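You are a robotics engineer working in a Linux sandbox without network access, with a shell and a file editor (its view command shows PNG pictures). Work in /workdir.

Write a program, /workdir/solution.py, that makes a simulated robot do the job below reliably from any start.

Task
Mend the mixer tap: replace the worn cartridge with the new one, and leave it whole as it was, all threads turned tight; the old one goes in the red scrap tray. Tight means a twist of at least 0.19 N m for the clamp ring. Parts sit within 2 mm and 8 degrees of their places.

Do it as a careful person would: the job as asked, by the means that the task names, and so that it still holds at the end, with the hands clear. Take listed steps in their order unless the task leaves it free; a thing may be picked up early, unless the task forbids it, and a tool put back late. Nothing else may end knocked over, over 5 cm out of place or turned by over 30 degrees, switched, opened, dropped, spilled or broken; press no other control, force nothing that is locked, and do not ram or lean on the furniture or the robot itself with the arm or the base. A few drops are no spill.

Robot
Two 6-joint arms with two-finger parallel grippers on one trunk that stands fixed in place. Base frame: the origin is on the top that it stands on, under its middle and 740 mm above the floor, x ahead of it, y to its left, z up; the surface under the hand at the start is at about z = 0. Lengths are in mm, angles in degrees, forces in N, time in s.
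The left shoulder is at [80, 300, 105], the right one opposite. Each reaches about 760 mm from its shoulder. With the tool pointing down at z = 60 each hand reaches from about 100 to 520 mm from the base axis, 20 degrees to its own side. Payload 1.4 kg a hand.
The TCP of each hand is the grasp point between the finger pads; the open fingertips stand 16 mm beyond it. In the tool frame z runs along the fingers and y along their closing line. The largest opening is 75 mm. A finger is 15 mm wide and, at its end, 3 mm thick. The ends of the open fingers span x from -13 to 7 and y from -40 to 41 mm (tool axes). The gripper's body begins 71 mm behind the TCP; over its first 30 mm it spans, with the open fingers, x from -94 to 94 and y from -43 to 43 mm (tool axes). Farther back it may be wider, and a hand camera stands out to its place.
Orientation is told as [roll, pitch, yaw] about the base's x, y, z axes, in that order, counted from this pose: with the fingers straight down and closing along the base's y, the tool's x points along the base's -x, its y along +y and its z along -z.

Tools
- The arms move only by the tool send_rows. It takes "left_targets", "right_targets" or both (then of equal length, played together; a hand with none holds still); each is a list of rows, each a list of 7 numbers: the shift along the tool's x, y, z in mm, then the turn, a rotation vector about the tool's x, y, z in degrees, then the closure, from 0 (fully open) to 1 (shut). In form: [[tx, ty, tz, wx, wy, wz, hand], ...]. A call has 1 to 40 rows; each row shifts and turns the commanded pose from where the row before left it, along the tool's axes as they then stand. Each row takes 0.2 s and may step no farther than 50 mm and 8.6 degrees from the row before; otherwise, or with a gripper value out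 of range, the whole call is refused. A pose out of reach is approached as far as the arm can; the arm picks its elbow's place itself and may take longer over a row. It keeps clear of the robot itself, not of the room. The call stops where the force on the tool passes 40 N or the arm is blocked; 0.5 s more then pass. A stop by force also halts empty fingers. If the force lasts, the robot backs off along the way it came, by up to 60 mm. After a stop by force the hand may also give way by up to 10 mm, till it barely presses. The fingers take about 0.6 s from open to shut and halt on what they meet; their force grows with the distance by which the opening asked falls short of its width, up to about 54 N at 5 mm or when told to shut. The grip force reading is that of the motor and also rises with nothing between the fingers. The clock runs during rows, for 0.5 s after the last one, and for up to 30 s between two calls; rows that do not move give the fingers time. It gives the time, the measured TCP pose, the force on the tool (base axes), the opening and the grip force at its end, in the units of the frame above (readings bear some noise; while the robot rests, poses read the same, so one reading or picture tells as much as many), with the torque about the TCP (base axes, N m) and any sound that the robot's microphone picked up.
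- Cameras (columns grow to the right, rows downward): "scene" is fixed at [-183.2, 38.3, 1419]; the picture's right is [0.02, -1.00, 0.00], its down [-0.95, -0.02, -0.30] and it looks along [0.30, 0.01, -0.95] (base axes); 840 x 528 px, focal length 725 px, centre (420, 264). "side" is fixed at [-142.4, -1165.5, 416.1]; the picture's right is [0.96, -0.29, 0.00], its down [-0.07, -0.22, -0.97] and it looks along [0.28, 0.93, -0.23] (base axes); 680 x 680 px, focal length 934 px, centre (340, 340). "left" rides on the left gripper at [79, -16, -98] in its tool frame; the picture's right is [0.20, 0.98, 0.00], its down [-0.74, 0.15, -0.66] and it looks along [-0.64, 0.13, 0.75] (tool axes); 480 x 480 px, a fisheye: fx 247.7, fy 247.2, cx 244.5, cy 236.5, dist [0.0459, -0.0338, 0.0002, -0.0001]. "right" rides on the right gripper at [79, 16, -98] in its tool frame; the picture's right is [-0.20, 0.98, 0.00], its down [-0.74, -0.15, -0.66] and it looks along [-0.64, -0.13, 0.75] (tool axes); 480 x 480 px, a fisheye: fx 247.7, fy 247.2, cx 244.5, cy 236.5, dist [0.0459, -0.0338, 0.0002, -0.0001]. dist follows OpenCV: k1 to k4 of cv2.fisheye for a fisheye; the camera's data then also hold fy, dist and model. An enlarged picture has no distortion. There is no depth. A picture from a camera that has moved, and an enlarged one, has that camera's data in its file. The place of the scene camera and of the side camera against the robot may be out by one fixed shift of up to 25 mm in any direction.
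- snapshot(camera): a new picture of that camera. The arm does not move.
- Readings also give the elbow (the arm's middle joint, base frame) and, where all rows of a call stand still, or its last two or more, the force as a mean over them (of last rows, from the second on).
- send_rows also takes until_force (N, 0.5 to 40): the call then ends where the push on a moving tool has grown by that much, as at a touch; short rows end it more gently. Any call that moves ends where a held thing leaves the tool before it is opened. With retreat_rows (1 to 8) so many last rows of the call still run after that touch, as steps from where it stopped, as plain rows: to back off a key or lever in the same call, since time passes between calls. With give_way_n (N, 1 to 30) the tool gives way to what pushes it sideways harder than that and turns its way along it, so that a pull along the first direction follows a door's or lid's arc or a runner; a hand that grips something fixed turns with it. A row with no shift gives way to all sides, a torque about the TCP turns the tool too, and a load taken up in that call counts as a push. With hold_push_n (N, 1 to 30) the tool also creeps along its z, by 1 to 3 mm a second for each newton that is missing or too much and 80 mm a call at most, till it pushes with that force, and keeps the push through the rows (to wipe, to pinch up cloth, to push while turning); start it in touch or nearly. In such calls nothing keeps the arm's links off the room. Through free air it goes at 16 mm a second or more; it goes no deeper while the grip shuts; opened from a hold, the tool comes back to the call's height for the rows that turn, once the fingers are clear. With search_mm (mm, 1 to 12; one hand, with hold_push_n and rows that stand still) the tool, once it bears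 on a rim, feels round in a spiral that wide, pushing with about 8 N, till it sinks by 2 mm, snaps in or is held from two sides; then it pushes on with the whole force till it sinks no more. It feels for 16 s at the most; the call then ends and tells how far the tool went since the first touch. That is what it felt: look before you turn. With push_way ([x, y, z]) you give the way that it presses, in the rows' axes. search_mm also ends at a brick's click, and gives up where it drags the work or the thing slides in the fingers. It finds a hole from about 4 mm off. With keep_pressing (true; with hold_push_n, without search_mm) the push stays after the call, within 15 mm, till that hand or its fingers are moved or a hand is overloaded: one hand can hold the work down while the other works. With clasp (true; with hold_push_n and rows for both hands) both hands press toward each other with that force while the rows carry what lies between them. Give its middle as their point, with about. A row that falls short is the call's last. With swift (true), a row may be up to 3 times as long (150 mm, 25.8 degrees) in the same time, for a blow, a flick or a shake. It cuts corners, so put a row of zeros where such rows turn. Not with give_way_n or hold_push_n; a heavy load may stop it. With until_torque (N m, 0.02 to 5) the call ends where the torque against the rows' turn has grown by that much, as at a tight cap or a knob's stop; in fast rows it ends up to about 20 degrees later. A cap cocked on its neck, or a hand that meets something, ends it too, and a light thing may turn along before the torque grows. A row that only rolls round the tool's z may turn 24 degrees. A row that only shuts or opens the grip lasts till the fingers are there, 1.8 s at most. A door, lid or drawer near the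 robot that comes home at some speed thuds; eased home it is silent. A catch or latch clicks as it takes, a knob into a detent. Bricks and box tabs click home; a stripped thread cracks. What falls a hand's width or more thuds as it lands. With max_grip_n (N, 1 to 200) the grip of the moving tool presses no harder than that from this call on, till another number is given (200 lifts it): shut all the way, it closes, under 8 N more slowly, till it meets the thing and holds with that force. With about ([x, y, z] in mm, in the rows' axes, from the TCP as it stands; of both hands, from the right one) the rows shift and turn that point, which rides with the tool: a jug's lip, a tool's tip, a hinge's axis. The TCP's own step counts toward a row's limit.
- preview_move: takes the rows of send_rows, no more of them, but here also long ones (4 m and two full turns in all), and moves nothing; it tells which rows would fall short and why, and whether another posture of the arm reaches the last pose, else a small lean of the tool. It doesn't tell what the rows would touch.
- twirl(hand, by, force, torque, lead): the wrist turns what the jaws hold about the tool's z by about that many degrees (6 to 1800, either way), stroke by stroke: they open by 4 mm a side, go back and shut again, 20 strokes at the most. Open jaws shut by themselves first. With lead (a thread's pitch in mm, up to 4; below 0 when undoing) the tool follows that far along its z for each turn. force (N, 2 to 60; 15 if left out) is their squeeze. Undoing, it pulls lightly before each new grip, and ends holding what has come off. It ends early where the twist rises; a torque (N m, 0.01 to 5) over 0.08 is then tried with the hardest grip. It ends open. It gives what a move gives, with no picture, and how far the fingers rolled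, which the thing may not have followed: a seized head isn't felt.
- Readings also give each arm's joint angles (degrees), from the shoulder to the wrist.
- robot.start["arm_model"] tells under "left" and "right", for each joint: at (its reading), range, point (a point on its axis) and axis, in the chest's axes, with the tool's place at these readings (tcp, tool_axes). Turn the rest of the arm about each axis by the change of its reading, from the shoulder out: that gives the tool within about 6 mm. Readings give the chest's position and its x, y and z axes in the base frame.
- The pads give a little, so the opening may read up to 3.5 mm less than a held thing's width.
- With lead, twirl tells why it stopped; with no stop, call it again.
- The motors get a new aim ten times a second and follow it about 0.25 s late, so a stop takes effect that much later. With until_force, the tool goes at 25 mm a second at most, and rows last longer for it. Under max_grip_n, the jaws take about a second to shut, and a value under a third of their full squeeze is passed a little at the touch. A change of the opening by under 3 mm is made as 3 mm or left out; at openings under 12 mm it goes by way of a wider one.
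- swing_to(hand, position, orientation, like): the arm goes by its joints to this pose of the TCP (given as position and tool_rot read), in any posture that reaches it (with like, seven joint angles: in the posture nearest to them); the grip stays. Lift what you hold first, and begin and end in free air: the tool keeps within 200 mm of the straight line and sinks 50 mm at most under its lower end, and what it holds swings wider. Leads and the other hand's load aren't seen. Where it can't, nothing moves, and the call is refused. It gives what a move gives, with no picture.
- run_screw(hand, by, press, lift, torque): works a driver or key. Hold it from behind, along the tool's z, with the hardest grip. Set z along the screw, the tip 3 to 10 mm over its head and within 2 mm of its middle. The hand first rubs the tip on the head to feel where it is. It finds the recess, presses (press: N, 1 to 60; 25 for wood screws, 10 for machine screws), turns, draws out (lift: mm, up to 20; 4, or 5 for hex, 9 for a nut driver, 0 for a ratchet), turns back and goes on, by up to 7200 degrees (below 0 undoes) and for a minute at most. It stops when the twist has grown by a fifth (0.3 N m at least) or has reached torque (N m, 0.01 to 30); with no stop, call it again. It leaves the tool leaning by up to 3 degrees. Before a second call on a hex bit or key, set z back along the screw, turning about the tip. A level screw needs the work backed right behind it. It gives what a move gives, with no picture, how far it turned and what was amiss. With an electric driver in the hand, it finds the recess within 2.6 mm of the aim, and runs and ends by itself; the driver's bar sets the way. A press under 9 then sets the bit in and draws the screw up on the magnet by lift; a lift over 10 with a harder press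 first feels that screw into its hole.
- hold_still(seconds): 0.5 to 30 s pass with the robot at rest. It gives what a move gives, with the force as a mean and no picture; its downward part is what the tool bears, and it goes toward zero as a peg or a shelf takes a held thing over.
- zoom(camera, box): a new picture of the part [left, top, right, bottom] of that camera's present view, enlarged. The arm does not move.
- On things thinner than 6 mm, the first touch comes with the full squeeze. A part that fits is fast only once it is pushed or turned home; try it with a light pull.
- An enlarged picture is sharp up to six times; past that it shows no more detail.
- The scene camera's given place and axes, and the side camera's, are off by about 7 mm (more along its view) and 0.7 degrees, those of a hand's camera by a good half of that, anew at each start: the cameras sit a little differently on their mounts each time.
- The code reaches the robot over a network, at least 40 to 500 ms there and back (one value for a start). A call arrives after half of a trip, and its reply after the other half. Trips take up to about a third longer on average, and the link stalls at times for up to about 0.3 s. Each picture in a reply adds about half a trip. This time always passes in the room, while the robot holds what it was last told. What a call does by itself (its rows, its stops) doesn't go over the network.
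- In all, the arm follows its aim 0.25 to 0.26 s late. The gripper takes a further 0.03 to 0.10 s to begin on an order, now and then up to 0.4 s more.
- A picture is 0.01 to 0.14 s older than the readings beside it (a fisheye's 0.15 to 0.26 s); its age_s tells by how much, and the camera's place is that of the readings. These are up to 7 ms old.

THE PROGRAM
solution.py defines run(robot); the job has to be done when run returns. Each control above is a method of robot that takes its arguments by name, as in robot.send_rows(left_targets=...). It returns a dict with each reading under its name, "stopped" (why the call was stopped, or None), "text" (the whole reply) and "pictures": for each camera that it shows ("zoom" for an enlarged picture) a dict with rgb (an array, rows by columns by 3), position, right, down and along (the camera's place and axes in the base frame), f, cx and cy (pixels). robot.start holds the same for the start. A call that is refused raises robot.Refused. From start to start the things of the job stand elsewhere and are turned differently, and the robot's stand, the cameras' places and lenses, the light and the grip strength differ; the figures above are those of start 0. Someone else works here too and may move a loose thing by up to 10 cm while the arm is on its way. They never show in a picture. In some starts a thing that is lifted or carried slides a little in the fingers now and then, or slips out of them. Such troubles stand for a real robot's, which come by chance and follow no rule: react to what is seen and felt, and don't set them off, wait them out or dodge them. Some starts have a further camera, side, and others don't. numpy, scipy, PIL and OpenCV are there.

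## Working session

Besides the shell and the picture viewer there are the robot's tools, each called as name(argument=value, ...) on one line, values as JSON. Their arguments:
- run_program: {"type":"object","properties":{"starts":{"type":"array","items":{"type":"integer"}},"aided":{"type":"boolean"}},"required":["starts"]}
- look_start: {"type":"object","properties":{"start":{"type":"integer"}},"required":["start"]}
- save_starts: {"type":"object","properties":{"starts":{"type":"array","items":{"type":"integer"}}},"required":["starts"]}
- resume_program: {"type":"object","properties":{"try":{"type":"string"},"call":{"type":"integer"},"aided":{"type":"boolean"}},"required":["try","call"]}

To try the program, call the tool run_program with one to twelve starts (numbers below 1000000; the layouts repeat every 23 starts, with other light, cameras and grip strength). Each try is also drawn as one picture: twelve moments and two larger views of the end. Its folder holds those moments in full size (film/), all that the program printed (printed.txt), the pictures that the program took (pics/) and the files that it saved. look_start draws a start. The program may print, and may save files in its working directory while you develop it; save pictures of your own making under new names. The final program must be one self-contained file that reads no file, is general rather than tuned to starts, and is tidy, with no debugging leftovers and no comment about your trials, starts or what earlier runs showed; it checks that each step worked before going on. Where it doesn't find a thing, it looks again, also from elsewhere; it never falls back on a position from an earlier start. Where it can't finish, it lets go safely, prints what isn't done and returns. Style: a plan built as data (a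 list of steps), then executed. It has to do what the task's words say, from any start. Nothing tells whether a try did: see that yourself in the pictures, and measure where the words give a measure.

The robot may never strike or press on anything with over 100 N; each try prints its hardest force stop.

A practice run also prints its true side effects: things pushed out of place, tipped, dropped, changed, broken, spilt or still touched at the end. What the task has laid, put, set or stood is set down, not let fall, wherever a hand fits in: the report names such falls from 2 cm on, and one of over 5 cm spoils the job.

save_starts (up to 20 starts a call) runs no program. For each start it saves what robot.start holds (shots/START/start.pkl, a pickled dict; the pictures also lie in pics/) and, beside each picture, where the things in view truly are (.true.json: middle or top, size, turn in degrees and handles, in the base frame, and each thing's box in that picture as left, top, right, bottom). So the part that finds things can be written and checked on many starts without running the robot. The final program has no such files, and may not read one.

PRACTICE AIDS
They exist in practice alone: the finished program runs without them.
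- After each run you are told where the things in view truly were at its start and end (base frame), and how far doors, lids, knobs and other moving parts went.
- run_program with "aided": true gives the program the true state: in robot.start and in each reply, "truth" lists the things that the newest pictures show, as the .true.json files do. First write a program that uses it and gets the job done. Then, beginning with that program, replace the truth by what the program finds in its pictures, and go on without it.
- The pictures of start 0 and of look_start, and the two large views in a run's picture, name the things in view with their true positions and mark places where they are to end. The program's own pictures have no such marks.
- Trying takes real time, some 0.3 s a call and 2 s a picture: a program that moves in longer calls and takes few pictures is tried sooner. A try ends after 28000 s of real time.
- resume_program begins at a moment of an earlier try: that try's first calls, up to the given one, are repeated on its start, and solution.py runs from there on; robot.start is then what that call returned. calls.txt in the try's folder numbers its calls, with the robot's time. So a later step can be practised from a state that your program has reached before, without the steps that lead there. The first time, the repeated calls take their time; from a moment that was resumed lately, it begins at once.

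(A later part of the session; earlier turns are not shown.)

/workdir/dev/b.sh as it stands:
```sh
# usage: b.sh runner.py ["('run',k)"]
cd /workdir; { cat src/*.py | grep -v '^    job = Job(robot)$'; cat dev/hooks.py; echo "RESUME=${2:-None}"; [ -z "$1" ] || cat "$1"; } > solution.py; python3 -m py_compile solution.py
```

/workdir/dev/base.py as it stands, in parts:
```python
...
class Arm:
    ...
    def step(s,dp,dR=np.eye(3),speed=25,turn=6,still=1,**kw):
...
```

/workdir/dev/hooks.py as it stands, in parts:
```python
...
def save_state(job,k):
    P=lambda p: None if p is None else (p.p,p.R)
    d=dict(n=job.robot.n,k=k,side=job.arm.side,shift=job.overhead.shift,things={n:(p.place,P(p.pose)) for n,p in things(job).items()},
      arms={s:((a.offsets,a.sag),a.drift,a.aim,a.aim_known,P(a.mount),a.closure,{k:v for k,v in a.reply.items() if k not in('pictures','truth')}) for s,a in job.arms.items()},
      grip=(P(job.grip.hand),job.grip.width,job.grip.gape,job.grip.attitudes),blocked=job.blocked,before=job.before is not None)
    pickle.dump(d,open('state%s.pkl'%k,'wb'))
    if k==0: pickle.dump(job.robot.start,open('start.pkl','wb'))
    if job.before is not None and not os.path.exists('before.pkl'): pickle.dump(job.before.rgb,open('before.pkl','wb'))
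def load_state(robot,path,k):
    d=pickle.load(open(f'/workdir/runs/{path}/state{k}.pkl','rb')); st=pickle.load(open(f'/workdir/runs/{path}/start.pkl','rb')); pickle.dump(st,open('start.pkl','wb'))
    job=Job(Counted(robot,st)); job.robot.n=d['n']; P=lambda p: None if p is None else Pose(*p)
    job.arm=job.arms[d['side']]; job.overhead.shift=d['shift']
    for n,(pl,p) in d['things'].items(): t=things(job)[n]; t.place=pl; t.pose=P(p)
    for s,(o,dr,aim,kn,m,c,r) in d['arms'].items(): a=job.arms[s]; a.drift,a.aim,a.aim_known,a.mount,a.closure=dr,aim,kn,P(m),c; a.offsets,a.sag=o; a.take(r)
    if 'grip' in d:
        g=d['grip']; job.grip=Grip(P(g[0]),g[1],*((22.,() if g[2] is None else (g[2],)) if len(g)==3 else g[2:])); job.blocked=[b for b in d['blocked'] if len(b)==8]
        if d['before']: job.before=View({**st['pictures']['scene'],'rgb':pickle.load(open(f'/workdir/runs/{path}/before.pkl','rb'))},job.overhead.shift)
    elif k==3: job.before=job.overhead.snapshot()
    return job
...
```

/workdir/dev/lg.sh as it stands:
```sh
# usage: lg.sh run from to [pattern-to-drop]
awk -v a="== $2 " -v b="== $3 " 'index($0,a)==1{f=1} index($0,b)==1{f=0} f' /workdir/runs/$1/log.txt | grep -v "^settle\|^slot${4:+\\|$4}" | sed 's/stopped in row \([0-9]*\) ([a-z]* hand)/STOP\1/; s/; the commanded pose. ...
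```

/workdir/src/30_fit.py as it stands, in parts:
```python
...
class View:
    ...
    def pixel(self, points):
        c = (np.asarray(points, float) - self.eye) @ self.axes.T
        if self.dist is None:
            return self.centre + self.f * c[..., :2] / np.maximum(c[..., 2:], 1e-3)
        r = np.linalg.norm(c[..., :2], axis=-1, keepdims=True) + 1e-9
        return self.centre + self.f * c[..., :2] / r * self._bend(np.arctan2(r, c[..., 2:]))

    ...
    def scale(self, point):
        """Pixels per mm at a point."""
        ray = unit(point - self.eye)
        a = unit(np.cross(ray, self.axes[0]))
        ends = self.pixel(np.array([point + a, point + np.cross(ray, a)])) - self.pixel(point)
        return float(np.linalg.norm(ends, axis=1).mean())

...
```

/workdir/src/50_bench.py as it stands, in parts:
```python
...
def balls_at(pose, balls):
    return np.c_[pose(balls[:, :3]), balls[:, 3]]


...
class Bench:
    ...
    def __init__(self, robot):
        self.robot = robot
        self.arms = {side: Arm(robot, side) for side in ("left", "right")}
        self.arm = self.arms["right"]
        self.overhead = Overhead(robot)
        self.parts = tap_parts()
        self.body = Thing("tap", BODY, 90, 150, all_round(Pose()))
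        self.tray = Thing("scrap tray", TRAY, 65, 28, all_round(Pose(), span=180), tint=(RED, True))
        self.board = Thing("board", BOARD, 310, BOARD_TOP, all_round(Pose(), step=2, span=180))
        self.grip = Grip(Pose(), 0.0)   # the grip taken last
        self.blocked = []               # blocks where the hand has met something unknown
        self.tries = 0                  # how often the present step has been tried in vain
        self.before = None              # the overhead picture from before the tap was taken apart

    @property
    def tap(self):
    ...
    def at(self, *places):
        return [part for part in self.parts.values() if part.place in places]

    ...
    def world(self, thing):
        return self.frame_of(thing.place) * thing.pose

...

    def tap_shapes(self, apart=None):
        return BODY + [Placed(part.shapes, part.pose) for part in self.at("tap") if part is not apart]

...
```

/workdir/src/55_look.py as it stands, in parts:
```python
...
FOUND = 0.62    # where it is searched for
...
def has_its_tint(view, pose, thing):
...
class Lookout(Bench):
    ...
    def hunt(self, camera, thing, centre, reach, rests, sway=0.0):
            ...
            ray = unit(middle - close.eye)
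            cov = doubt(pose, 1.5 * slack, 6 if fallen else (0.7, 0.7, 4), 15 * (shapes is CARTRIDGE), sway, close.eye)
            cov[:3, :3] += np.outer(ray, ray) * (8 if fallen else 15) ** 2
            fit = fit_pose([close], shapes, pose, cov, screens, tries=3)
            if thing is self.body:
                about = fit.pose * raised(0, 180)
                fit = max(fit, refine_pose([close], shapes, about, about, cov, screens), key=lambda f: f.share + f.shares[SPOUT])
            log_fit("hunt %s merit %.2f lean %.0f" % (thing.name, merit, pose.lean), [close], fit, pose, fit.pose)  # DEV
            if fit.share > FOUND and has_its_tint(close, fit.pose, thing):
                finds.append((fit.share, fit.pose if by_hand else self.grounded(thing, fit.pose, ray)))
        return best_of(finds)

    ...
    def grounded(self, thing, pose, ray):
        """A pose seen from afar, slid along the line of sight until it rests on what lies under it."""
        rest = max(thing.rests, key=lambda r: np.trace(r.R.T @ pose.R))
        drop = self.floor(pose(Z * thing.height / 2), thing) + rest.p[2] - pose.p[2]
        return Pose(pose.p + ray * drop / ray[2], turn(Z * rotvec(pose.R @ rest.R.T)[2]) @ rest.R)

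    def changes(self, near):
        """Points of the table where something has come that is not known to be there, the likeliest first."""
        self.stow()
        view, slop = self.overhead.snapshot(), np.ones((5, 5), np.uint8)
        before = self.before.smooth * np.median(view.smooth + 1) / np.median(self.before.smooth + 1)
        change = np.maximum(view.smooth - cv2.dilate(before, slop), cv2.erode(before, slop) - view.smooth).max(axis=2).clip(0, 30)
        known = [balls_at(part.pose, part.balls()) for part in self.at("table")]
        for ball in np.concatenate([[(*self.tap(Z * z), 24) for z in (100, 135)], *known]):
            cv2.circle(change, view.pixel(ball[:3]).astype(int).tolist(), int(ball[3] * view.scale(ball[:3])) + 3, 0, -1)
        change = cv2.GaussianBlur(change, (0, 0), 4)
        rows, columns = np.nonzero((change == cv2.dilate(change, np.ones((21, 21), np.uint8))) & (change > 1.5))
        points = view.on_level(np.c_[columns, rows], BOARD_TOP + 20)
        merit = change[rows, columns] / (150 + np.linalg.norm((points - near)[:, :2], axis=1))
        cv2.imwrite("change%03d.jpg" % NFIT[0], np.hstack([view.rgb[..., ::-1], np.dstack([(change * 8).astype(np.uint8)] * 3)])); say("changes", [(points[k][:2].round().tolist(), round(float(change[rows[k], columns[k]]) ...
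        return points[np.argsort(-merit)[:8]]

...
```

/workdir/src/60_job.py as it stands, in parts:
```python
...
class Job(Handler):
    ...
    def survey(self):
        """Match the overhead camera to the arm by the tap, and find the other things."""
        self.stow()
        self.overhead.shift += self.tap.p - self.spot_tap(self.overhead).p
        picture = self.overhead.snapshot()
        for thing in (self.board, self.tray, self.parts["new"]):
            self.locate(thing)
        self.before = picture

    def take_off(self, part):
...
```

View /workdir/runs/036_start4/film.png

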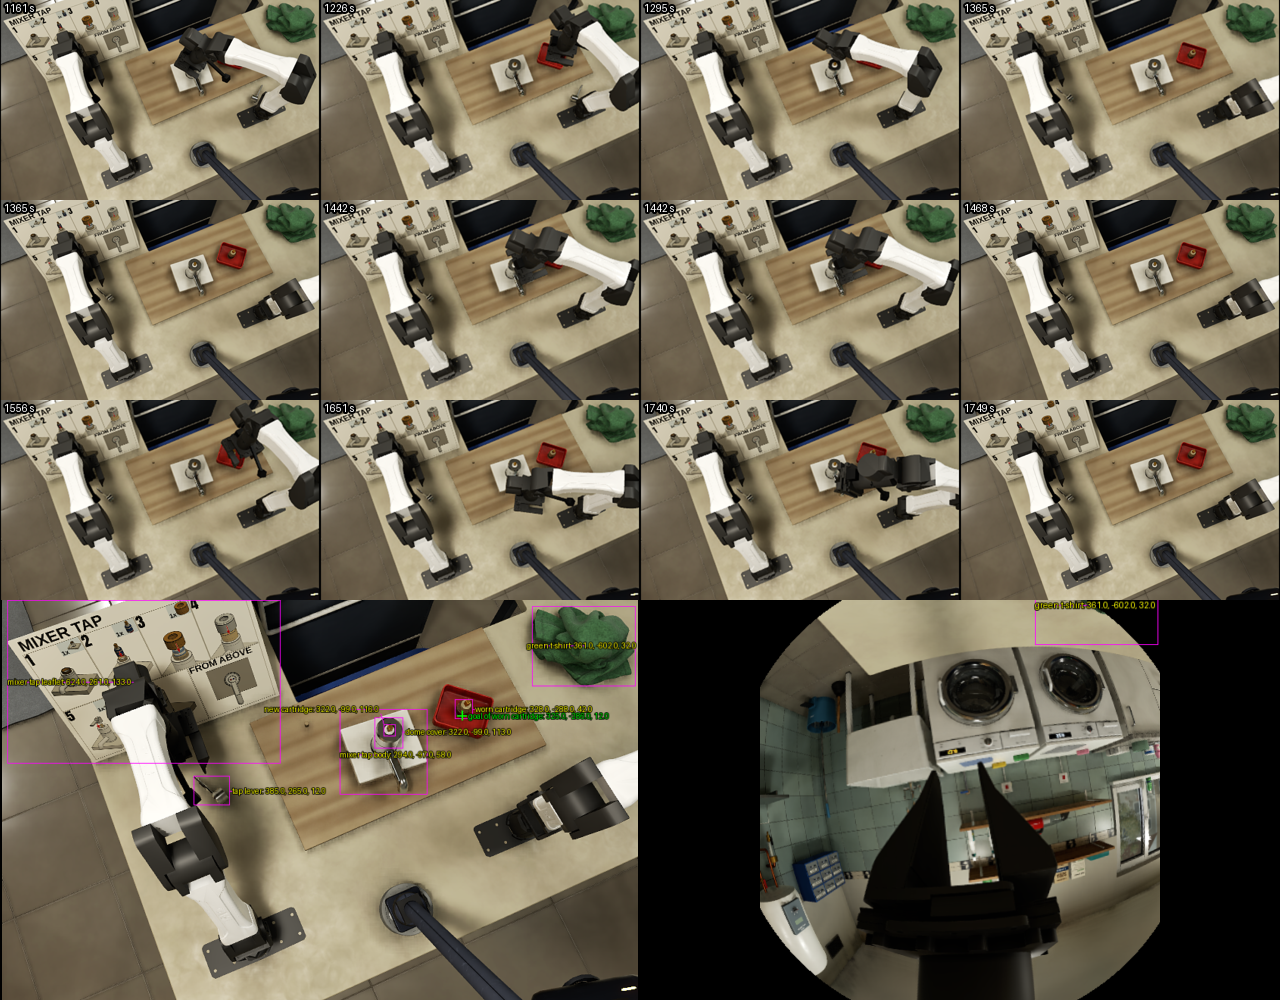

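```bash
cd /workdir && cat > dev/slips.py <<'E'
import glob,re,os,sys,numpy as np
for lg in sorted(glob.glob('/workdir/runs/0[2-9]*/log.txt')):
    d=os.path.basename(os.path.dirname(lg))
    if int(d[:3])<int(sys.argv[1]) or 'def deliberate' in open(os.path.dirname(lg)+'/solution.py').read(): continue
    L=open(lg).read().split('\n'); step=''; since=None
    for i,l in enumerate(L):
        if l.startswith('=='): step=l.split(' call')[0][3:]
        if l.startswith('gripped'): since=float(re.search(r't (\S+)',l).group(1)); g=l
        if l.startswith('TROUBLE') and ('left the' in l or 'not between' in l):
            m=re.search(r't (\S+) \[(.*?)\]',L[i+1]); p=np.array([float(x) for x in m.group(2).split()]) if m else np.zeros(3)
            name={'lever':'tap lever','dome':'dome cover','ring':'clamp ring','worn':'worn cartridge','new':'new cartridge'}
            n=[v for k,v in name.items() if k in step][0]; v=None
            for k in L[i+1:i+400]:
                m2=re.search(r'TRUE \d+ %s \[(.*)\]'%n,k)
                if m2: v=np.array([float(x) for x in m2.group(1).split()]); break
            print(d,step[:28].ljust(28),'after %3.0fs'%(float(m.group(1))-since if m and since else -1),'hand',p.round(),'->',v, 'dist %.0f'%np.linalg.norm((v[:3]-p)[:2]) if v is not None else '')
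E
python3 dev/slips.py 25; head -30 dev/drop.py
```

```text
025_start19 6 take the clamp ring off    after   6s hand [322. -24. 188.] -> [242. 131.  21.  92. 180.] dist 175
025_start3 6 take the clamp ring off    after   7s hand [297. -11. 157.] -> [ 354.   -4.   21. -100.  180.] dist 58
025_start3 7 put the worn cartridge in  after   4s hand [ 257. -132.  189.] -> [ 257. -131.  137.  -62.    4.] dist 1
026_start0 3 drop lever                 after   8s hand [ 364. -109.  212.] -> [421.  93.  17. 101.  25.] dist 210
026_start14 7 drop new                   after   7s hand [ 348. -279.  108.] -> [ 354. -311.   38.  -79.    0.] dist 33
026_start3 4 mend lever                 after  66s hand [300.  27.  72.] -> [297. 139.  12.   2. 175.] dist 112
029_start0 12 put the lever on          after   6s hand [229.  22. 114.] -> [ 291.  -21.   20. -168.  175.] dist 75
029_start0 12 put the lever on          after   7s hand [276.   4. 133.] -> [ 288.  -39.   20. -168.  175.] dist 45
029_start0 12 put the lever on          after   7s hand [ 264. -152.  167.] -> [ 311. -202.   37.  -77.   31.] dist 69
029_start3 3 take the lever off         after   8s hand [189. -10. 179.] -> [280.  49.  20.  56.  90.] dist 108
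033_start4 3 take the lever off         after   6s hand [ 312. -100.  178.] -> [ 139. -314.   12.  -44.   90.] dist 276
033_start40 12 put the lever on          after   5s hand [188.  17. 116.] -> [197. -18.  20. -77.  90.] dist 36
033_start40 12 put the lever on          after   5s hand [177.  24.  83.] -> [169.  17.  19. 162.  90.] dist 11
036_start4 12 put the lever on          after  20s hand [269.  63. 174.] -> [ 385.  265.   12. -163.   90.] dist 233

def run(robot):
    job,first=dev_start(robot)
    rng=np.random.default_rng(int(abs(job.robot.start['right_position'][0]*10+job.robot.start['left_position'][1]*1000))+SEED)
    for k,(what,step,*names) in enumerate(PLAN[:3]):
        if k<first: continue
        dev_step(job,k,what)
        if job.attempt(step): return print('fail',k)
    def drop(job,part,height,tilt,roll):
        job.hold(part); spot=job.free_spot(part); pose=(spot*part.pose.inv).shifted(Z*height)
        az=job.arm.azimuth(pose.p)
        pose=pose.nudged(np.r_[0,0,0,heading(az)*roll]).nudged(np.r_[0,0,0,np.cross(heading(az),Z)*tilt])
        job.travel(job.arm.lifted(pose,pose.p[2])); job.arm.grip(75); job.put(part,'lost',job.world(part)); say('DROPPED',part.name,part.pose.p,part.pose.lean)
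    def mend(job,part):
        job.hold(part,for_tap=True); job.lay_aside(part)
    for k,name in enumerate(('lever','dome','new')):
        if 3+2*k<first-1: continue
        part=job.parts[name]
        if 3+2*k>=first:
            dev_step(job,3+2*k,'drop '+name)
            if job.attempt(drop,part,rng.uniform(70,130),rng.uniform(0,45),rng.choice([-1,1])*rng.uniform(35,65)): print('fail drop',name); continue
        dev_step(job,4+2*k,'mend '+name)
        print(name,job.attempt(mend,part))
        if job.at('hand'): job.let_go()
    dev_step(job,99,'done')
SEED=0
```

```bash
cd /workdir && grep -n -B34 "located lever table \[277" runs/036_start4/log.txt | grep -v " 0\.[0-5][0-9] n" | cut -c1-150; echo; cat runs/02[6-9]*/log.txt runs/03*/log.txt | awk '/hunt (lever|dome|clamp|new|worn)/{for(i=1;i<=NF;i++) if($i=="n"){ if($(i-1)>0.7) print $3,$(i-1),$(i+1)}}' | sort -k1,1 -k2,2nr | awk '{printf "%s:%s/%s ",substr($1,1,3),$2,$3}' | fold -w 200 | head -30
```

```text
91-  #54 hunt lever merit 0.71 lean 72 0.68 n 51 moved [-0.2  4.8 -4.1  2.2  0.5 -1.5]
92-  #55 hunt lever merit 0.69 lean 72 0.63 n 49 moved [-0.1  5.1 -4.3  2.6  0.4 -1.2]
94-  #57 hunt lever merit 0.66 lean 113 0.70 n 94 moved [  1.8   7.7 -12.7   4.4  -5.    6.6]
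99-travel [227.1 -95.8 120. ] 15 level 0 spare 5
100-      TRUE 573 clamp ring [322. -99. 111. -72.   0.]
102-  #63 hunt lever merit 0.73 lean 90 0.81 n 64 moved [ 1.7  0.  -4.2 -0.4 -0.  -4.4]
105-  #66 hunt lever merit 0.64 lean 90 0.64 n 71 moved [ 1.6  0.8 -0.1  2.  -1.8  0.5]
107-  #68 hunt lever merit 0.60 lean 90 0.70 n 66 moved [-0.5  0.5 -1.9 -0.1 -3.6 -5.2]
112-  #73 hunt lever merit 0.66 lean 72 0.64 n 107 moved [ 1.8 -0.4 -3.2  2.7  4.7 -0.8]
117:located lever table [277.  -94.2  43. ] yaw -4 lean 90

cla:0.83/315 cla:0.81/319 cla:0.81/320 cla:0.79/321 cla:0.78/248 dom:0.89/279 dom:0.88/361 dom:0.84/182 dom:0.84/352 dom:0.84/362 dom:0.82/181 dom:0.82/182 dom:0.82/369 dom:0.81/170 dom:0.81/181 dom:0
.81/183 dom:0.81/357 dom:0.80/299 dom:0.79/351 dom:0.78/325 dom:0.78/357 dom:0.77/323 dom:0.77/385 dom:0.75/317 dom:0.71/222 lev:0.93/174 lev:0.93/192 lev:0.92/195 lev:0.92/205 lev:0.92/213 lev:0.91/1
32 lev:0.91/152 lev:0.91/205 lev:0.90/152 lev:0.90/202 lev:0.89/165 lev:0.89/181 lev:0.89/192 lev:0.89/198 lev:0.89/199 lev:0.89/86 lev:0.89/89 lev:0.88/140 lev:0.88/152 lev:0.88/190 lev:0.88/199 lev:
0.87/167 lev:0.87/177 lev:0.86/126 lev:0.86/176 lev:0.86/181 lev:0.86/198 lev:0.85/144 lev:0.85/190 lev:0.85/192 lev:0.85/192 lev:0.84/143 lev:0.84/147 lev:0.84/160 lev:0.84/160 lev:0.83/140 lev:0.82/
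202 lev:0.81/126 lev:0.81/130 lev:0.81/160 lev:0.81/186 lev:0.81/64 lev:0.80/108 lev:0.80/186 lev:0.78/124 lev:0.78/125 lev:0.78/157 lev:0.77/123 lev:0.77/123 lev:0.77/161 lev:0.76/148 lev:0.76/152 le
v:0.76/83 lev:0.75/112 lev:0.75/114 lev:0.75/123 lev:0.75/148 lev:0.75/197 lev:0.74/131 lev:0.74/135 lev:0.74/146 lev:0.74/159 lev:0.74/175 lev:0.74/183 lev:0.73/105 lev:0.73/108 lev:0.73/123 lev:0.73
/129 lev:0.73/135 lev:0.73/194 lev:0.73/92 lev:0.72/120 lev:0.72/129 lev:0.72/136 lev:0.72/161 lev:0.72/188 lev:0.72/197 lev:0.71/125 lev:0.71/200 new:0.92/345 new:0.91/684 new:0.89/466 new:0.88/319 n
ew:0.88/321 new:0.88/408 new:0.88/568 new:0.88/569 new:0.87/386 new:0.87/386 new:0.87/562 new:0.87/627 new:0.86/355 new:0.86/379 new:0.85/327 new:0.85/345 new:0.85/358 new:0.85/384 new:0.85/392 new:0.
85/492 new:0.85/527 new:0.85/534 new:0.85/605 new:0.85/608 new:0.84/373 new:0.84/389 new:0.84/501 new:0.84/645 new:0.83/352 new:0.83/374 new:0.83/574 new:0.82/319 new:0.82/378 new:0.82/482 new:0.82/56
2 new:0.81/382 new:0.81/523 new:0.81/678 new:0.80/382 new:0.80/523 new:0.79/356 new:0.79/530 new:0.79/678 new:0.77/56 new:0.75/104 
```

```bash
cd /workdir && python3 - <<'E'
p='src/55_look.py'; s=open(p).read()
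s=s.replace('''            if fit.share > FOUND and has_its_tint(close, fit.pose, thing):
                finds.append((fit.share, fit.pose if by_hand else self.grounded(thing, fit.pose, ray)))
''','''            share = fit.share - 0.12 * (fallen and fit.points < 80)   # a few edges match by chance
            if share > FOUND and has_its_tint(close, fit.pose, thing):
                finds.append((share, fit.pose if by_hand else self.grounded(thing, fit.pose, ray)))
''')
old=s[s.index("        change = np.maximum(view.smooth - cv2.dilate"):s.index("        rows, columns = np.nonzero((change ==")]
new='''        change = np.maximum(view.smooth - cv2.dilate(before, slop), cv2.erode(before, slop) - view.smooth).max(axis=2)
        cap = np.full(change.shape, 30, np.float32)
        for most, balls in ((8, self.first_places), (0, self.cover("tap", "table"))):
            for ball in balls:
                cv2.circle(cap, view.pixel(ball[:3]).astype(int).tolist(), int(ball[3] * view.scale(ball[:3])) + 3, most, -1)
        change = cv2.GaussianBlur(change.clip(0, cap), (0, 0), 4)
'''
s=s.replace(old,new); open(p,'w').write(s)
p='src/50_bench.py'; s=open(p).read()
s=s.replace('''        self.before = None              # the overhead picture from before the tap was taken apart
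''','''        self.before = None              # the overhead picture from before the tap was taken apart
        self.first_places = []          # balls that cover the parts in that picture
''')
s=s.replace('''    def tap_shapes(self, apart=None):''','''    def cover(self, *places):
        """Balls that cover the parts at these places."""
        return [ball for part in self.at(*places) for ball in balls_at(self.world(part), part.balls())]

    def tap_shapes(self, apart=None):''')
open(p,'w').write(s)
p='src/60_job.py'; s=open(p).read()
s=s.replace("        self.before = picture\n","        self.before, self.first_places = picture, self.cover(\"tap\", \"table\")\n")
open(p,'w').write(s)
p='dev/hooks.py'; s=open(p).read()
s=s.replace("before=job.before is not None)","before=job.before is not None,first=job.first_places)")
s=s.replace("    if 'grip' in d:\n","    job.first_places=d.get('first',[])\n    if 'grip' in d:\n")
open(p,'w').write(s)
E
sed -n '/def changes/,/return points/p' src/55_look.py | cut -c1-150; sh dev/b.sh ""; (for i in $(seq 70); do sleep 60; free -m | awk '/Mem/{print $3,$7}'; done > /tmp/mem.log 2>&1 &)
```

```text
    def changes(self, near):
        """Points of the table where something has come that is not known to be there, the likeliest first."""
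        self.stow()
        view, slop = self.overhead.snapshot(), np.ones((5, 5), np.uint8)
        before = self.before.smooth * np.median(view.smooth + 1) / np.median(self.before.smooth + 1)
        change = np.maximum(view.smooth - cv2.dilate(before, slop), cv2.erode(before, slop) - view.smooth).max(axis=2)
        cap = np.full(change.shape, 30, np.float32)
        for most, balls in ((8, self.first_places), (0, self.cover("tap", "table"))):
            for ball in balls:
                cv2.circle(cap, view.pixel(ball[:3]).astype(int).tolist(), int(ball[3] * view.scale(ball[:3])) + 3, most, -1)
        change = cv2.GaussianBlur(change.clip(0, cap), (0, 0), 4)
        rows, columns = np.nonzero((change == cv2.dilate(change, np.ones((21, 21), np.uint8))) & (change > 1.5))
        points = view.on_level(np.c_[columns, rows], BOARD_TOP + 20)
        merit = change[rows, columns] / (150 + np.linalg.norm((points - near)[:, :2], axis=1))
        cv2.imwrite("change%03d.jpg" % NFIT[0], np.hstack([view.rgb[..., ::-1], np.dstack([(change * 8).astype(np.uint8)] * 3)])); say("changes", [(po
        return points[np.argsort(-merit)[:8]]
```

run_program(starts=[46,48,49,51,57,59,62,65,67,68], aided=true)

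```text
start 46: the program ran to its end; ended at 1144 s after 594 calls; force stops 0; side effects: none; picture: runs/037_start46/film.png
truly, at the start (base frame, mm): mixer tap body middle [343.0, -104.0, 58.0], turned -99.0 degrees; new cartridge middle [141.0, -197.0, 30.0], turned 145.0 degrees; dome cover middle [370.0, -108.0, 113.0], turned -99.0 degrees; tap lever middle [343.0, -104.0, 146.0], turned -99.0 degrees; scrap top [331.0, -265.0, 12.0], turned 91.0 degrees; red scrap tray middle [331.0, -265.0, 22.0], turned 91.0 degrees; mixer tap board middle [330.0, -120.0, 12.0], turned -90.0 degrees; mixer tap leaflet middle [639.0, 257.0, 133.0], turned -90.0 degrees; green t-shirt middle [361.0, -602.0, 32.0], its own corners (two of the hem, then the upper outer ends) [[365.0, -681.0, 1.0], [357.0, -609.0, 1.0], [459.0, -553.0, 1.0], [284.0, -657.0, 1.0]], the middle of its top edge [383.0, -518.0, 5.0], 20% lying open
truly, at the end (base frame, mm): mixer tap body middle [345.0, -103.0, 58.0], turned -99.0 degrees; new cartridge middle [372.0, -108.0, 116.0], turned -99.0 degrees; dome cover middle [372.0, -108.0, 113.0], turned -99.0 degrees; tap lever middle [345.0, -103.0, 146.0], turned -99.0 degrees; worn cartridge middle [338.0, -264.0, 42.0], turned -88.0 degrees; scrap top [333.0, -265.0, 12.0], turned 91.0 degrees; mixer tap leaflet middle [639.0, 257.0, 133.0], turned -90.0 degrees; green t-shirt middle [361.0, -602.0, 32.0], its own corners (two of the hem, then the upper outer ends) [[365.0, -681.0, 1.0], [357.0, -609.0, 1.0], [459.0, -553.0, 1.0], [284.0, -657.0, 1.0]], the middle of its top edge [383.0, -518.0, 5.0], 20% lying open; mixer tap board middle [331.0, -120.0, 12.0], turned -90.0 degrees
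The tap is mended and the worn cartridge is in the scrap tray.

start 48: the program ran to its end; ended at 946 s after 522 calls; force stops 0; side effects: none; picture: runs/037_start48/film.png
truly, at the start (base frame, mm): mixer tap body middle [238.0, -155.0, 58.0], turned -96.0 degrees; new cartridge middle [379.0, -219.0, 38.0], turned -122.0 degrees; dome cover middle [265.0, -158.0, 113.0], turned -96.0 degrees; tap lever middle [238.0, -155.0, 146.0], turned -96.0 degrees; scrap top [343.0, -403.0, 12.0], turned -94.0 degrees; red scrap tray middle [343.0, -403.0, 22.0], turned -94.0 degrees; mixer tap board middle [316.0, -206.0, 12.0], turned -94.0 degrees; mixer tap leaflet middle [636.0, 152.0, 133.0], turned -91.0 degrees; green t-shirt middle [361.0, -702.0, 32.0], its own corners (two of the hem, then the upper outer ends) [[365.0, -781.0, 1.0], [357.0, -709.0, 1.0], [459.0, -653.0, 1.0], [284.0, -757.0, 1.0]], the middle of its top edge [383.0, -618.0, 5.0], 20% lying open
truly, at the end (base frame, mm): mixer tap body middle [240.0, -154.0, 58.0], turned -97.0 degrees; new cartridge middle [267.0, -157.0, 116.0], turned -97.0 degrees; dome cover middle [267.0, -157.0, 113.0], turned -97.0 degrees; tap lever middle [240.0, -154.0, 146.0], turned -96.0 degrees; worn cartridge middle [351.0, -407.0, 42.0], turned -109.0 degrees; scrap top [348.0, -405.0, 12.0], turned -93.0 degrees; mixer tap leaflet middle [636.0, 152.0, 133.0], turned -91.0 degrees; green t-shirt middle [361.0, -702.0, 32.0], its own corners (two of the hem, then the upper outer ends) [[365.0, -781.0, 1.0], [357.0, -709.0, 1.0], [459.0, -653.0, 1.0], [284.0, -757.0, 1.0]], the middle of its top edge [383.0, -618.0, 5.0], 20% lying open; red scrap tray middle [348.0, -405.0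, 22.0], turned -93.0 degrees
The tap is mended and the worn cartridge is in the scrap tray.

start 49: the program ran to its end; ended at 1000 s after 547 calls; force stops 0; side effects: none; picture: runs/037_start49/film.png
truly, at the start (base frame, mm): mixer tap body middle [234.0, -146.0, 58.0], turned -60.0 degrees; new cartridge middle [260.0, -344.0, 38.0], turned 84.0 degrees; dome cover middle [257.0, -132.0, 113.0], turned -60.0 degrees; tap lever middle [234.0, -146.0, 146.0], turned -60.0 degrees; scrap top [371.0, -378.0, 12.0], turned -83.0 degrees; red scrap tray middle [371.0, -378.0, 22.0], turned -83.0 degrees; mixer tap board middle [309.0, -189.0, 12.0], turned -83.0 degrees; mixer tap leaflet middle [607.0, 167.0, 133.0], turned -89.0 degrees; water purifier board middle [310.0, -130.0, -168.0], turned -90.0 degrees; green t-shirt middle [361.0, -702.0, 32.0], its own corners (two of the hem, then the upper outer ends) [[365.0, -781.0, 1.0], [357.0, -709.0, 1.0], [459.0, -653.0, 1.0], [284.0, -757.0, 1.0]], the middle of its top edge [383.0, -618.0, 5.0], 20% lying open
truly, at the end (base frame, mm): mixer tap body middle [235.0, -146.0, 58.0], turned -60.0 degrees; new cartridge middle [258.0, -132.0, 116.0], turned 121.0 degrees; dome cover middle [258.0, -132.0, 113.0], turned -59.0 degrees; tap lever middle [235.0, -146.0, 146.0], turned -60.0 degrees; worn cartridge middle [376.0, -382.0, 42.0], turned -98.0 degrees; scrap top [372.0, -378.0, 12.0], turned -83.0 degrees; mixer tap leaflet middle [607.0, 167.0, 133.0], turned -89.0 degrees; green t-shirt middle [361.0, -702.0, 32.0], its own corners (two of the hem, then the upper outer ends) [[365.0, -781.0, 1.0], [357.0, -709.0, 1.0], [459.0, -653.0, 1.0], [284.0, -757.0,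 1.0]], the middle of its top edge [383.0, -618.0, 5.0], 20% lying open
truly, parts that move: fold-out airer turns from 0 (shut) to 90 (open) degrees: 0 at the start, 0 to 0 on the way, 0 at the end
TROUBLE 9_0 the clamp ring is not where it was
The tap is mended and the worn cartridge is in the scrap tray.

start 51: the program ran to its end; ended at 1144 s after 587 calls; force stops 0; side effects: none; picture: runs/037_start51/film.png
truly, at the start (base frame, mm): mixer tap body middle [334.0, 290.0, 58.0], turned -85.0 degrees; new cartridge middle [183.0, 144.0, 38.0], turned -45.0 degrees; dome cover middle [361.0, 292.0, 113.0], turned -85.0 degrees; tap lever middle [334.0, 290.0, 146.0], turned -85.0 degrees; scrap top [226.0, 26.0, 12.0], turned -144.0 degrees; green t-shirt middle [361.0, -302.0, 32.0], its own corners (two of the hem, then the upper outer ends) [[365.0, -381.0, 1.0], [357.0, -309.0, 1.0], [459.0, -253.0, 1.0], [284.0, -357.0, 1.0]], the middle of its top edge [383.0, -218.0, 5.0], 20% lying open; mixer tap board middle [302.0, 220.0, 12.0], turned -92.0 degrees; red scrap tray middle [226.0, 26.0, 22.0], turned -144.0 degrees; mixer tap leaflet middle [638.0, 563.0, 133.0], turned -86.0 degrees
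truly, at the end (base frame, mm): mixer tap body middle [337.0, 292.0, 58.0], turned -87.0 degrees; new cartridge middle [365.0, 293.0, 116.0], turned 93.0 degrees; dome cover middle [365.0, 293.0, 113.0], turned -102.0 degrees; tap lever middle [337.0, 292.0, 146.0], turned -88.0 degrees; worn cartridge middle [229.0, 22.0, 42.0], turned -144.0 degrees; green t-shirt middle [361.0, -302.0, 32.0], its own corners (two of the hem, then the upper outer ends) [[365.0, -381.0, 1.0], [357.0, -309.0, 1.0], [459.0, -253.0, 1.0], [284.0, -357.0, 1.0]], the middle of its top edge [383.0, -218.0, 5.0], 20% lying open; red scrap tray middle [226.0, 25.0, 22.0], turned -144.0 degrees
truly, parts that move: fold-out airer turns from 0 (shut) to 90 (open) degrees: 0 at the start, 0 to 0 on the way, 0 at the end
TROUBLE 6_0 stopped in row 3 (left hand): the held thing left the tool; 
The tap is mended and the worn cartridge is in the scrap tray.

start 57: the program ran to its end; ended at 1206 s after 582 calls; force stops 0; side effects: none; picture: runs/037_start57/film.png
truly, at the start (base frame, mm): mixer tap body middle [326.0, -168.0, 58.0], turned -35.0 degrees; new cartridge middle [454.0, -422.0, 38.0], turned 30.0 degrees; dome cover middle [342.0, -146.0, 113.0], turned -35.0 degrees; tap lever middle [326.0, -168.0, 146.0], turned -35.0 degrees; scrap top [482.0, -314.0, 12.0], turned -130.0 degrees; red scrap tray middle [482.0, -314.0, 22.0], turned -130.0 degrees; mixer tap leaflet middle [354.0, 371.0, 133.0], turned -48.0 degrees; mixer tap board middle [413.0, -180.0, 12.0], turned -46.0 degrees; water purifier board middle [311.0, -85.0, -168.0], turned -45.0 degrees; green t-shirt middle [751.0, -453.0, 32.0], its own corners (two of the hem, then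 the upper outer ends) [[811.0, -506.0, 1.0], [754.0, -461.0, 1.0], [786.0, -349.0, 1.0], [736.0, -547.0, 1.0]], the middle of its top edge [708.0, -378.0, 5.0], 20% lying open
truly, at the end (base frame, mm): mixer tap body middle [327.0, -168.0, 58.0], turned -35.0 degrees; new cartridge middle [343.0, -145.0, 116.0], turned 145.0 degrees; dome cover middle [343.0, -145.0, 113.0], turned -35.0 degrees; tap lever middle [327.0, -168.0, 146.0], turned -35.0 degrees; worn cartridge middle [489.0, -317.0, 42.0], turned -85.0 degrees; scrap top [484.0, -314.0, 12.0], turned -130.0 degrees; mixer tap leaflet middle [354.0, 371.0, 133.0], turned -48.0 degrees; water purifier board middle [311.0, -85.0, -168.0], turned -45.0 degrees
TROUBLE 6_0 stopped in row 3 (right hand): the held thing left the tool;
TROUBLE 11_0 stopped in row 9 (right hand): the held thing left the tool;
The tap is mended and the worn cartridge is in the scrap tray.

start 59: the program ran to its end; ended at 1012 s after 528 calls; force stops 0; side effects: none; picture: runs/037_start59/film.png
truly, at the start (base frame, mm): mixer tap body middle [350.0, -232.0, 58.0], turned -105.0 degrees; new cartridge middle [200.0, -441.0, 38.0], turned 103.0 degrees; dome cover middle [377.0, -239.0, 113.0], turned -105.0 degrees; tap lever middle [350.0, -232.0, 146.0], turned -105.0 degrees; scrap top [377.0, -436.0, 12.0], turned -87.0 degrees; mixer tap board middle [328.0, -243.0, 12.0], turned -87.0 degrees; red scrap tray middle [377.0, -436.0, 22.0], turned -87.0 degrees; mixer tap leaflet middle [634.0, 168.0, 133.0], turned -88.0 degrees; green t-shirt middle [361.0, -702.0, 32.0], its own corners (two of the hem, then the upper outer ends) [[365.0, -781.0, 1.0], [357.0, -709.0, 1.0],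 [459.0, -653.0, 1.0], [284.0, -757.0, 1.0]], the middle of its top edge [383.0, -618.0, 5.0], 20% lying open
truly, at the end (base frame, mm): mixer tap body middle [352.0, -234.0, 58.0], turned -105.0 degrees; new cartridge middle [378.0, -240.0, 116.0], turned 75.0 degrees; dome cover middle [378.0, -241.0, 113.0], turned -106.0 degrees; tap lever middle [352.0, -233.0, 146.0], turned -105.0 degrees; worn cartridge middle [381.0, -439.0, 42.0], turned -117.0 degrees; scrap top [378.0, -437.0, 12.0], turned -87.0 degrees; mixer tap leaflet middle [634.0, 168.0, 133.0], turned -88.0 degrees; green t-shirt middle [361.0, -702.0, 32.0], its own corners (two of the hem, then the upper outer ends) [[365.0, -781.0, 1.0], [357.0, -709.0, 1.0], [459.0, -653.0, 1.0], [284.0, -757.0, 1.0]], the middle of its top edge [383.0, -618.0, 5.0], 20% lying open; red scrap tray middle [378.0, -437.0, 22.0], turned -87.0 degrees
The tap is mended and the worn cartridge is in the scrap tray.

start 62: the program ran to its end; ended at 1111 s after 560 calls; force stops 0; side effects: none; picture: runs/037_start62/film.png
truly, at the start (base frame, mm): mixer tap body middle [302.0, -81.0, 58.0], turned -21.0 degrees; new cartridge middle [435.0, -189.0, 38.0], turned -18.0 degrees; dome cover middle [312.0, -55.0, 113.0], turned -21.0 degrees; tap lever middle [302.0, -81.0, 146.0], turned -21.0 degrees; scrap top [299.0, -318.0, 10.0], turned 40.0 degrees; mixer tap leaflet middle [354.0, 364.0, 133.0], turned -46.0 degrees; red scrap tray middle [298.0, -319.0, 19.0], turned 40.0 degrees; mixer tap board middle [373.0, -138.0, 12.0], turned -48.0 degrees; water purifier board middle [311.0, -85.0, -168.0], turned -45.0 degrees; green t-shirt middle [751.0, -453.0, 32.0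], its own corners (two of the hem, then the upper outer ends) [[811.0, -506.0, 1.0], [754.0, -461.0, 1.0], [786.0, -349.0, 1.0], [736.0, -547.0, 1.0]], the middle of its top edge [708.0, -378.0, 5.0], 20% lying open
truly, at the end (base frame, mm): mixer tap body middle [304.0, -81.0, 58.0], turned -20.0 degrees; new cartridge middle [314.0, -55.0, 116.0], turned -20.0 degrees; dome cover middle [314.0, -55.0, 113.0], turned 10.0 degrees; tap lever middle [305.0, -81.0, 146.0], turned -20.0 degrees; worn cartridge middle [299.0, -324.0, 39.0], turned -97.0 degrees; scrap top [298.0, -319.0, 9.0], turned 40.0 degrees; mixer tap leaflet middle [354.0, 364.0, 133.0], turned -46.0 degrees; mixer tap board middle [374.0, -138.0, 12.0], turned -48.0 degrees
The tap is mended and the worn cartridge is in the scrap tray.

start 65: the program ran to its end; ended at 1169 s after 600 calls; force stops 0; side effects: none; picture: runs/037_start65/film.png
truly, at the start (base frame, mm): mixer tap body middle [324.0, -114.0, 58.0], turned -68.0 degrees; new cartridge middle [115.0, -155.0, 30.0], turned 33.0 degrees; dome cover middle [350.0, -104.0, 113.0], turned -68.0 degrees; tap lever middle [325.0, -114.0, 146.0], turned -68.0 degrees; scrap top [370.0, -315.0, 12.0], turned -90.0 degrees; red scrap tray middle [370.0, -315.0, 22.0], turned -90.0 degrees; mixer tap board middle [330.0, -120.0, 12.0], turned -90.0 degrees; mixer tap leaflet middle [625.0, 253.0, 133.0], turned -89.0 degrees; green t-shirt middle [361.0, -602.0, 32.0], its own corners (two of the hem, then the upper outer ends) [[365.0, -681.0, 1.0], [357.0, -609.0, 1.0], [459.0, -553.0, 1.0], [284.0, -657.0, 1.0]], the middle of its top edge [383.0, -518.0, 5.0], 20% lying open
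truly, at the end (base frame, mm): mixer tap body middle [326.0, -115.0, 58.0], turned -68.0 degrees; dome cover middle [351.0, -104.0, 113.0], turned -65.0 degrees; tap lever middle [326.0, -115.0, 146.0], turned -67.0 degrees; worn cartridge middle [376.0, -316.0, 42.0], turned -90.0 degrees; scrap top [372.0, -315.0, 12.0], turned -90.0 degrees; mixer tap leaflet middle [625.0, 253.0, 133.0], turned -89.0 degrees; green t-shirt middle [361.0, -602.0, 32.0], its own corners (two of the hem, then the upper outer ends) [[365.0, -681.0, 1.0], [357.0, -609.0, 1.0], [459.0, -553.0, 1.0], [284.0, -657.0, 1.0]], the middle of its top edge [383.0, -518.0, 5.0], 20% lying open; mixer tap board middle [331.0, -120.0, 12.0], turned -90.0 degrees
TROUBLE 9_0 the clamp ring is not where it was
The tap is mended and the worn cartridge is in the scrap tray.

start 67: the program ran to its end; ended at 2791 s after 1670 calls; force stops 0; side effects: none; picture: runs/037_start67/film.png
truly, at the start (base frame, mm): mixer tap body middle [269.0, -124.0, 58.0], turned -76.0 degrees; new cartridge middle [265.0, -301.0, 38.0], turned -18.0 degrees; dome cover middle [296.0, -117.0, 113.0], turned -76.0 degrees; tap lever middle [269.0, -124.0, 146.0], turned -76.0 degrees; scrap top [362.0, -341.0, 12.0], turned -89.0 degrees; red scrap tray middle [362.0, -341.0, 22.0], turned -89.0 degrees; mixer tap board middle [319.0, -147.0, 12.0], turned -89.0 degrees; mixer tap leaflet middle [656.0, 213.0, 133.0], turned -94.0 degrees; green t-shirt middle [361.0, -652.0, 32.0], its own corners (two of the hem, then the upper outer ends) [[365.0, -731.0, 1.0], [357.0, -659.0, 1.0], [459.0, -603.0, 1.0], [284.0, -707.0, 1.0]], the middle of its top edge [383.0, -568.0, 5.0],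 20% lying open
truly, at the end (base frame, mm): mixer tap body middle [270.0, -124.0, 58.0], turned -76.0 degrees; new cartridge middle [297.0, -118.0, 116.0], turned -76.0 degrees; dome cover middle [297.0, -118.0, 113.0], turned -69.0 degrees; tap lever middle [223.0, -316.0, 17.0], turned -2.0 degrees; worn cartridge middle [366.0, -342.0, 42.0], turned -103.0 degrees; scrap top [364.0, -342.0, 12.0], turned -89.0 degrees; mixer tap leaflet middle [656.0, 213.0, 133.0], turned -94.0 degrees; green t-shirt middle [361.0, -652.0, 32.0], its own corners (two of the hem, then the upper outer ends) [[365.0, -731.0, 1.0], [357.0, -659.0, 1.0], [459.0, -603.0, 1.0], [284.0, -707.0, 1.0]], the middle of its top edge [383.0, -568.0, 5.0], 20% lying open
TROUBLE 3_0 the lever is out of reach
TROUBLE 11_0 the dome cover is not where it was
TROUBLE 12_0 no grip on the lever will do
TROUBLE 12_1 no grip on the lever will do
Could not put the lever on: the board has no free spot.
Not done: put the lever on; move the hand clear.

start 68: the program ran to its end; ended at 1006 s after 532 calls; force stops 0; side effects: none; picture: runs/037_start68/film.png
truly, at the start (base frame, mm): mixer tap body middle [280.0, -106.0, 58.0], turned -105.0 degrees; new cartridge middle [290.0, -327.0, 38.0], turned 131.0 degrees; dome cover middle [307.0, -112.0, 113.0], turned -105.0 degrees; tap lever middle [280.0, -106.0, 146.0], turned -105.0 degrees; scrap top [370.0, -346.0, 12.0], turned -89.0 degrees; red scrap tray middle [370.0, -346.0, 22.0], turned -89.0 degrees; mixer tap board middle [325.0, -152.0, 12.0], turned -89.0 degrees; mixer tap leaflet middle [638.0, 212.0, 133.0], turned -85.0 degrees; green t-shirt middle [361.0, -652.0, 32.0], its own corners (two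 of the hem, then the upper outer ends) [[365.0, -731.0, 1.0], [357.0, -659.0, 1.0], [459.0, -603.0, 1.0], [284.0, -707.0, 1.0]], the middle of its top edge [383.0, -568.0, 5.0], 20% lying open
truly, at the end (base frame, mm): mixer tap body middle [281.0, -105.0, 58.0], turned -105.0 degrees; new cartridge middle [308.0, -112.0, 116.0], turned -105.0 degrees; dome cover middle [308.0, -112.0, 113.0], turned -105.0 degrees; tap lever middle [281.0, -105.0, 146.0], turned -105.0 degrees; worn cartridge middle [376.0, -348.0, 42.0], turned 166.0 degrees; scrap top [372.0, -346.0, 12.0], turned -89.0 degrees; mixer tap leaflet middle [638.0, 212.0, 133.0], turned -85.0 degrees; green t-shirt middle [361.0, -652.0, 32.0], its own corners (two of the hem, then the upper outer ends) [[365.0, -731.0, 1.0], [357.0, -659.0, 1.0], [459.0, -603.0, 1.0], [284.0, -707.0, 1.0]], the middle of its top edge [383.0, -568.0, 5.0], 20% lying open
truly, parts that move: fold-out airer turns from 0 (shut) to 90 (open) degrees: 0 at the start, 0 to 0 on the way, 0 at the end
The tap is mended and the worn cartridge is in the scrap tray.
```

```bash
cd /workdir; sort -n /tmp/mem.log | tail -1; grep "TRUE.*new cartridge" runs/037_start65/log.txt | tail -2; sh dev/lg.sh 037_start67 3 4 'settle\|hunt lever' | cut -c1-200 | uniq | head -50
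```

```text
1580 2404
      TRUE 306 new cartridge [ 352. -105.  143.  -68.    0.]
      TRUE 322 new cartridge [ 351. -105.  116.  -68.    1.]
== 3 take the lever off call 43 real 229 cpu 45
TROUBLE 3_0 the lever is out of reach call 43
trouble [84.8 -598.4 309.9] F [0.7 -0.1 0. ] T [-0.03, -0.02, -0.01] w 75.0 0.0 
travel [292.5 -121.4 210.4] 26 level 0 spare 30
 #19 tap 0.59 n 1105 moved [-0.4 0.3 -0.4 -0. -0.2 0.1]
located lever tap [298.7 -116.2 142.6] yaw 180 lean 0
grip lever ease 12.5 tilt 28 off -5
travel [291.7 -120.6 190.5] 6 level 0 spare 2
 #28 tap 0.85 n 566 moved [0.2 0.1 0.1 -0. 0.1 -0.1]
 #29 lever on tap 0.79 n 475 moved [-0.3 -0. 0.3 0.1 0.1 -0.1]
 #30 tap 0.82 n 517 moved [-0.3 0.9 0.3 0. -0. -0. ]
 #31 lever on tap 0.88 n 490 moved [-0.5 -0.1 0.2 0.2 0.4 0.7]
gripped [291.6 -120.2 149.9] F [0.2 0. 0. ] T [-0.04, -0.02, 0.02] w 28.8 59.8 
steer [-0.1 -0.6 122.7] [0.2 -0.2 0. ] lag 8 [291.7 -120.2 150.1] F [-1.3 0.4 -5.5] T [0.13, -0.12, -0.11] w 28.8 59.9 
steer [-0.5 0. 123. ] [0.7 -0.9 -0.1] lag 15 [291.4 -119.5 150.6] F [1.7 1.5 -9.5] T [0.09, -0.09, -0.04] w 28.8 60.5 
steer strain [-0.1 -0.5 123.4] [0.9 -1. 0. ] lag 23 [291.9 -119.7 151. ] F [0.8 0. -11. ] T [0.17, -0.1, -0.1] w 28.8 60.3 
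 call 67 send_rows None ['heard: pop']
steer strain [0.1 0. 126. ] [0.7 -0.7 0. ] lag 29 [291.9 -119.3 153.5] F [-1.9 -2. -4.1] T [-0.07, 0.08, 0.0] w 28.8 60.1 heard: pop
steer strain [13.8 5.9 154.7] [-3.3 4.3 0.1] lag 10 [302. -111.5 181.2] F [0.2 -0.6 -1.6] T [-0.03, 0.02, -0.02] w 28.8 59.9 
lifted [302. -111.5 181.2] F [0.2 -0.6 -1.6] T [-0.03, 0.02, -0.02] w 28.8 59.9 
 TRUE 69 clamp ring [296. -117. 111. -76. 0.]
 TRUE 69 tap lever [280. -115. 175. -76. 7.]
 TRUE 69 worn cartridge [296. -117. 116. -76. 1.]
 #32 lever in hand 0.83 n 229 moved [1.2 0.4 -0.6 0.8 -1.6 0.2]
travel [213.8 25.1 48.3] 22 level 150 spare 1
 TRUE 72 tap lever [200. 3. 44. -29. 1.]
 #33 lever in hand 0.83 n 237 moved [-0.1 -0.3 0. -0.4 0.1 0.1]
 call 74 send_rows STOP6: the force on the tool changed by as much as was asked
down 1.4 [213.5 26.6 29.6] F [0.1 -0.4 0.8] T [-0.03, 0.0, 0.01] w 28.8 60.0 STOP6: the force on the tool changed by as much as was asked
 TRUE 78 tap lever [200. 6. 23. -28. 0.]
 #34 lever on table 0.86 n 421 moved [-0.5 0. 0.6 0.2 0.1 -0.8]
```

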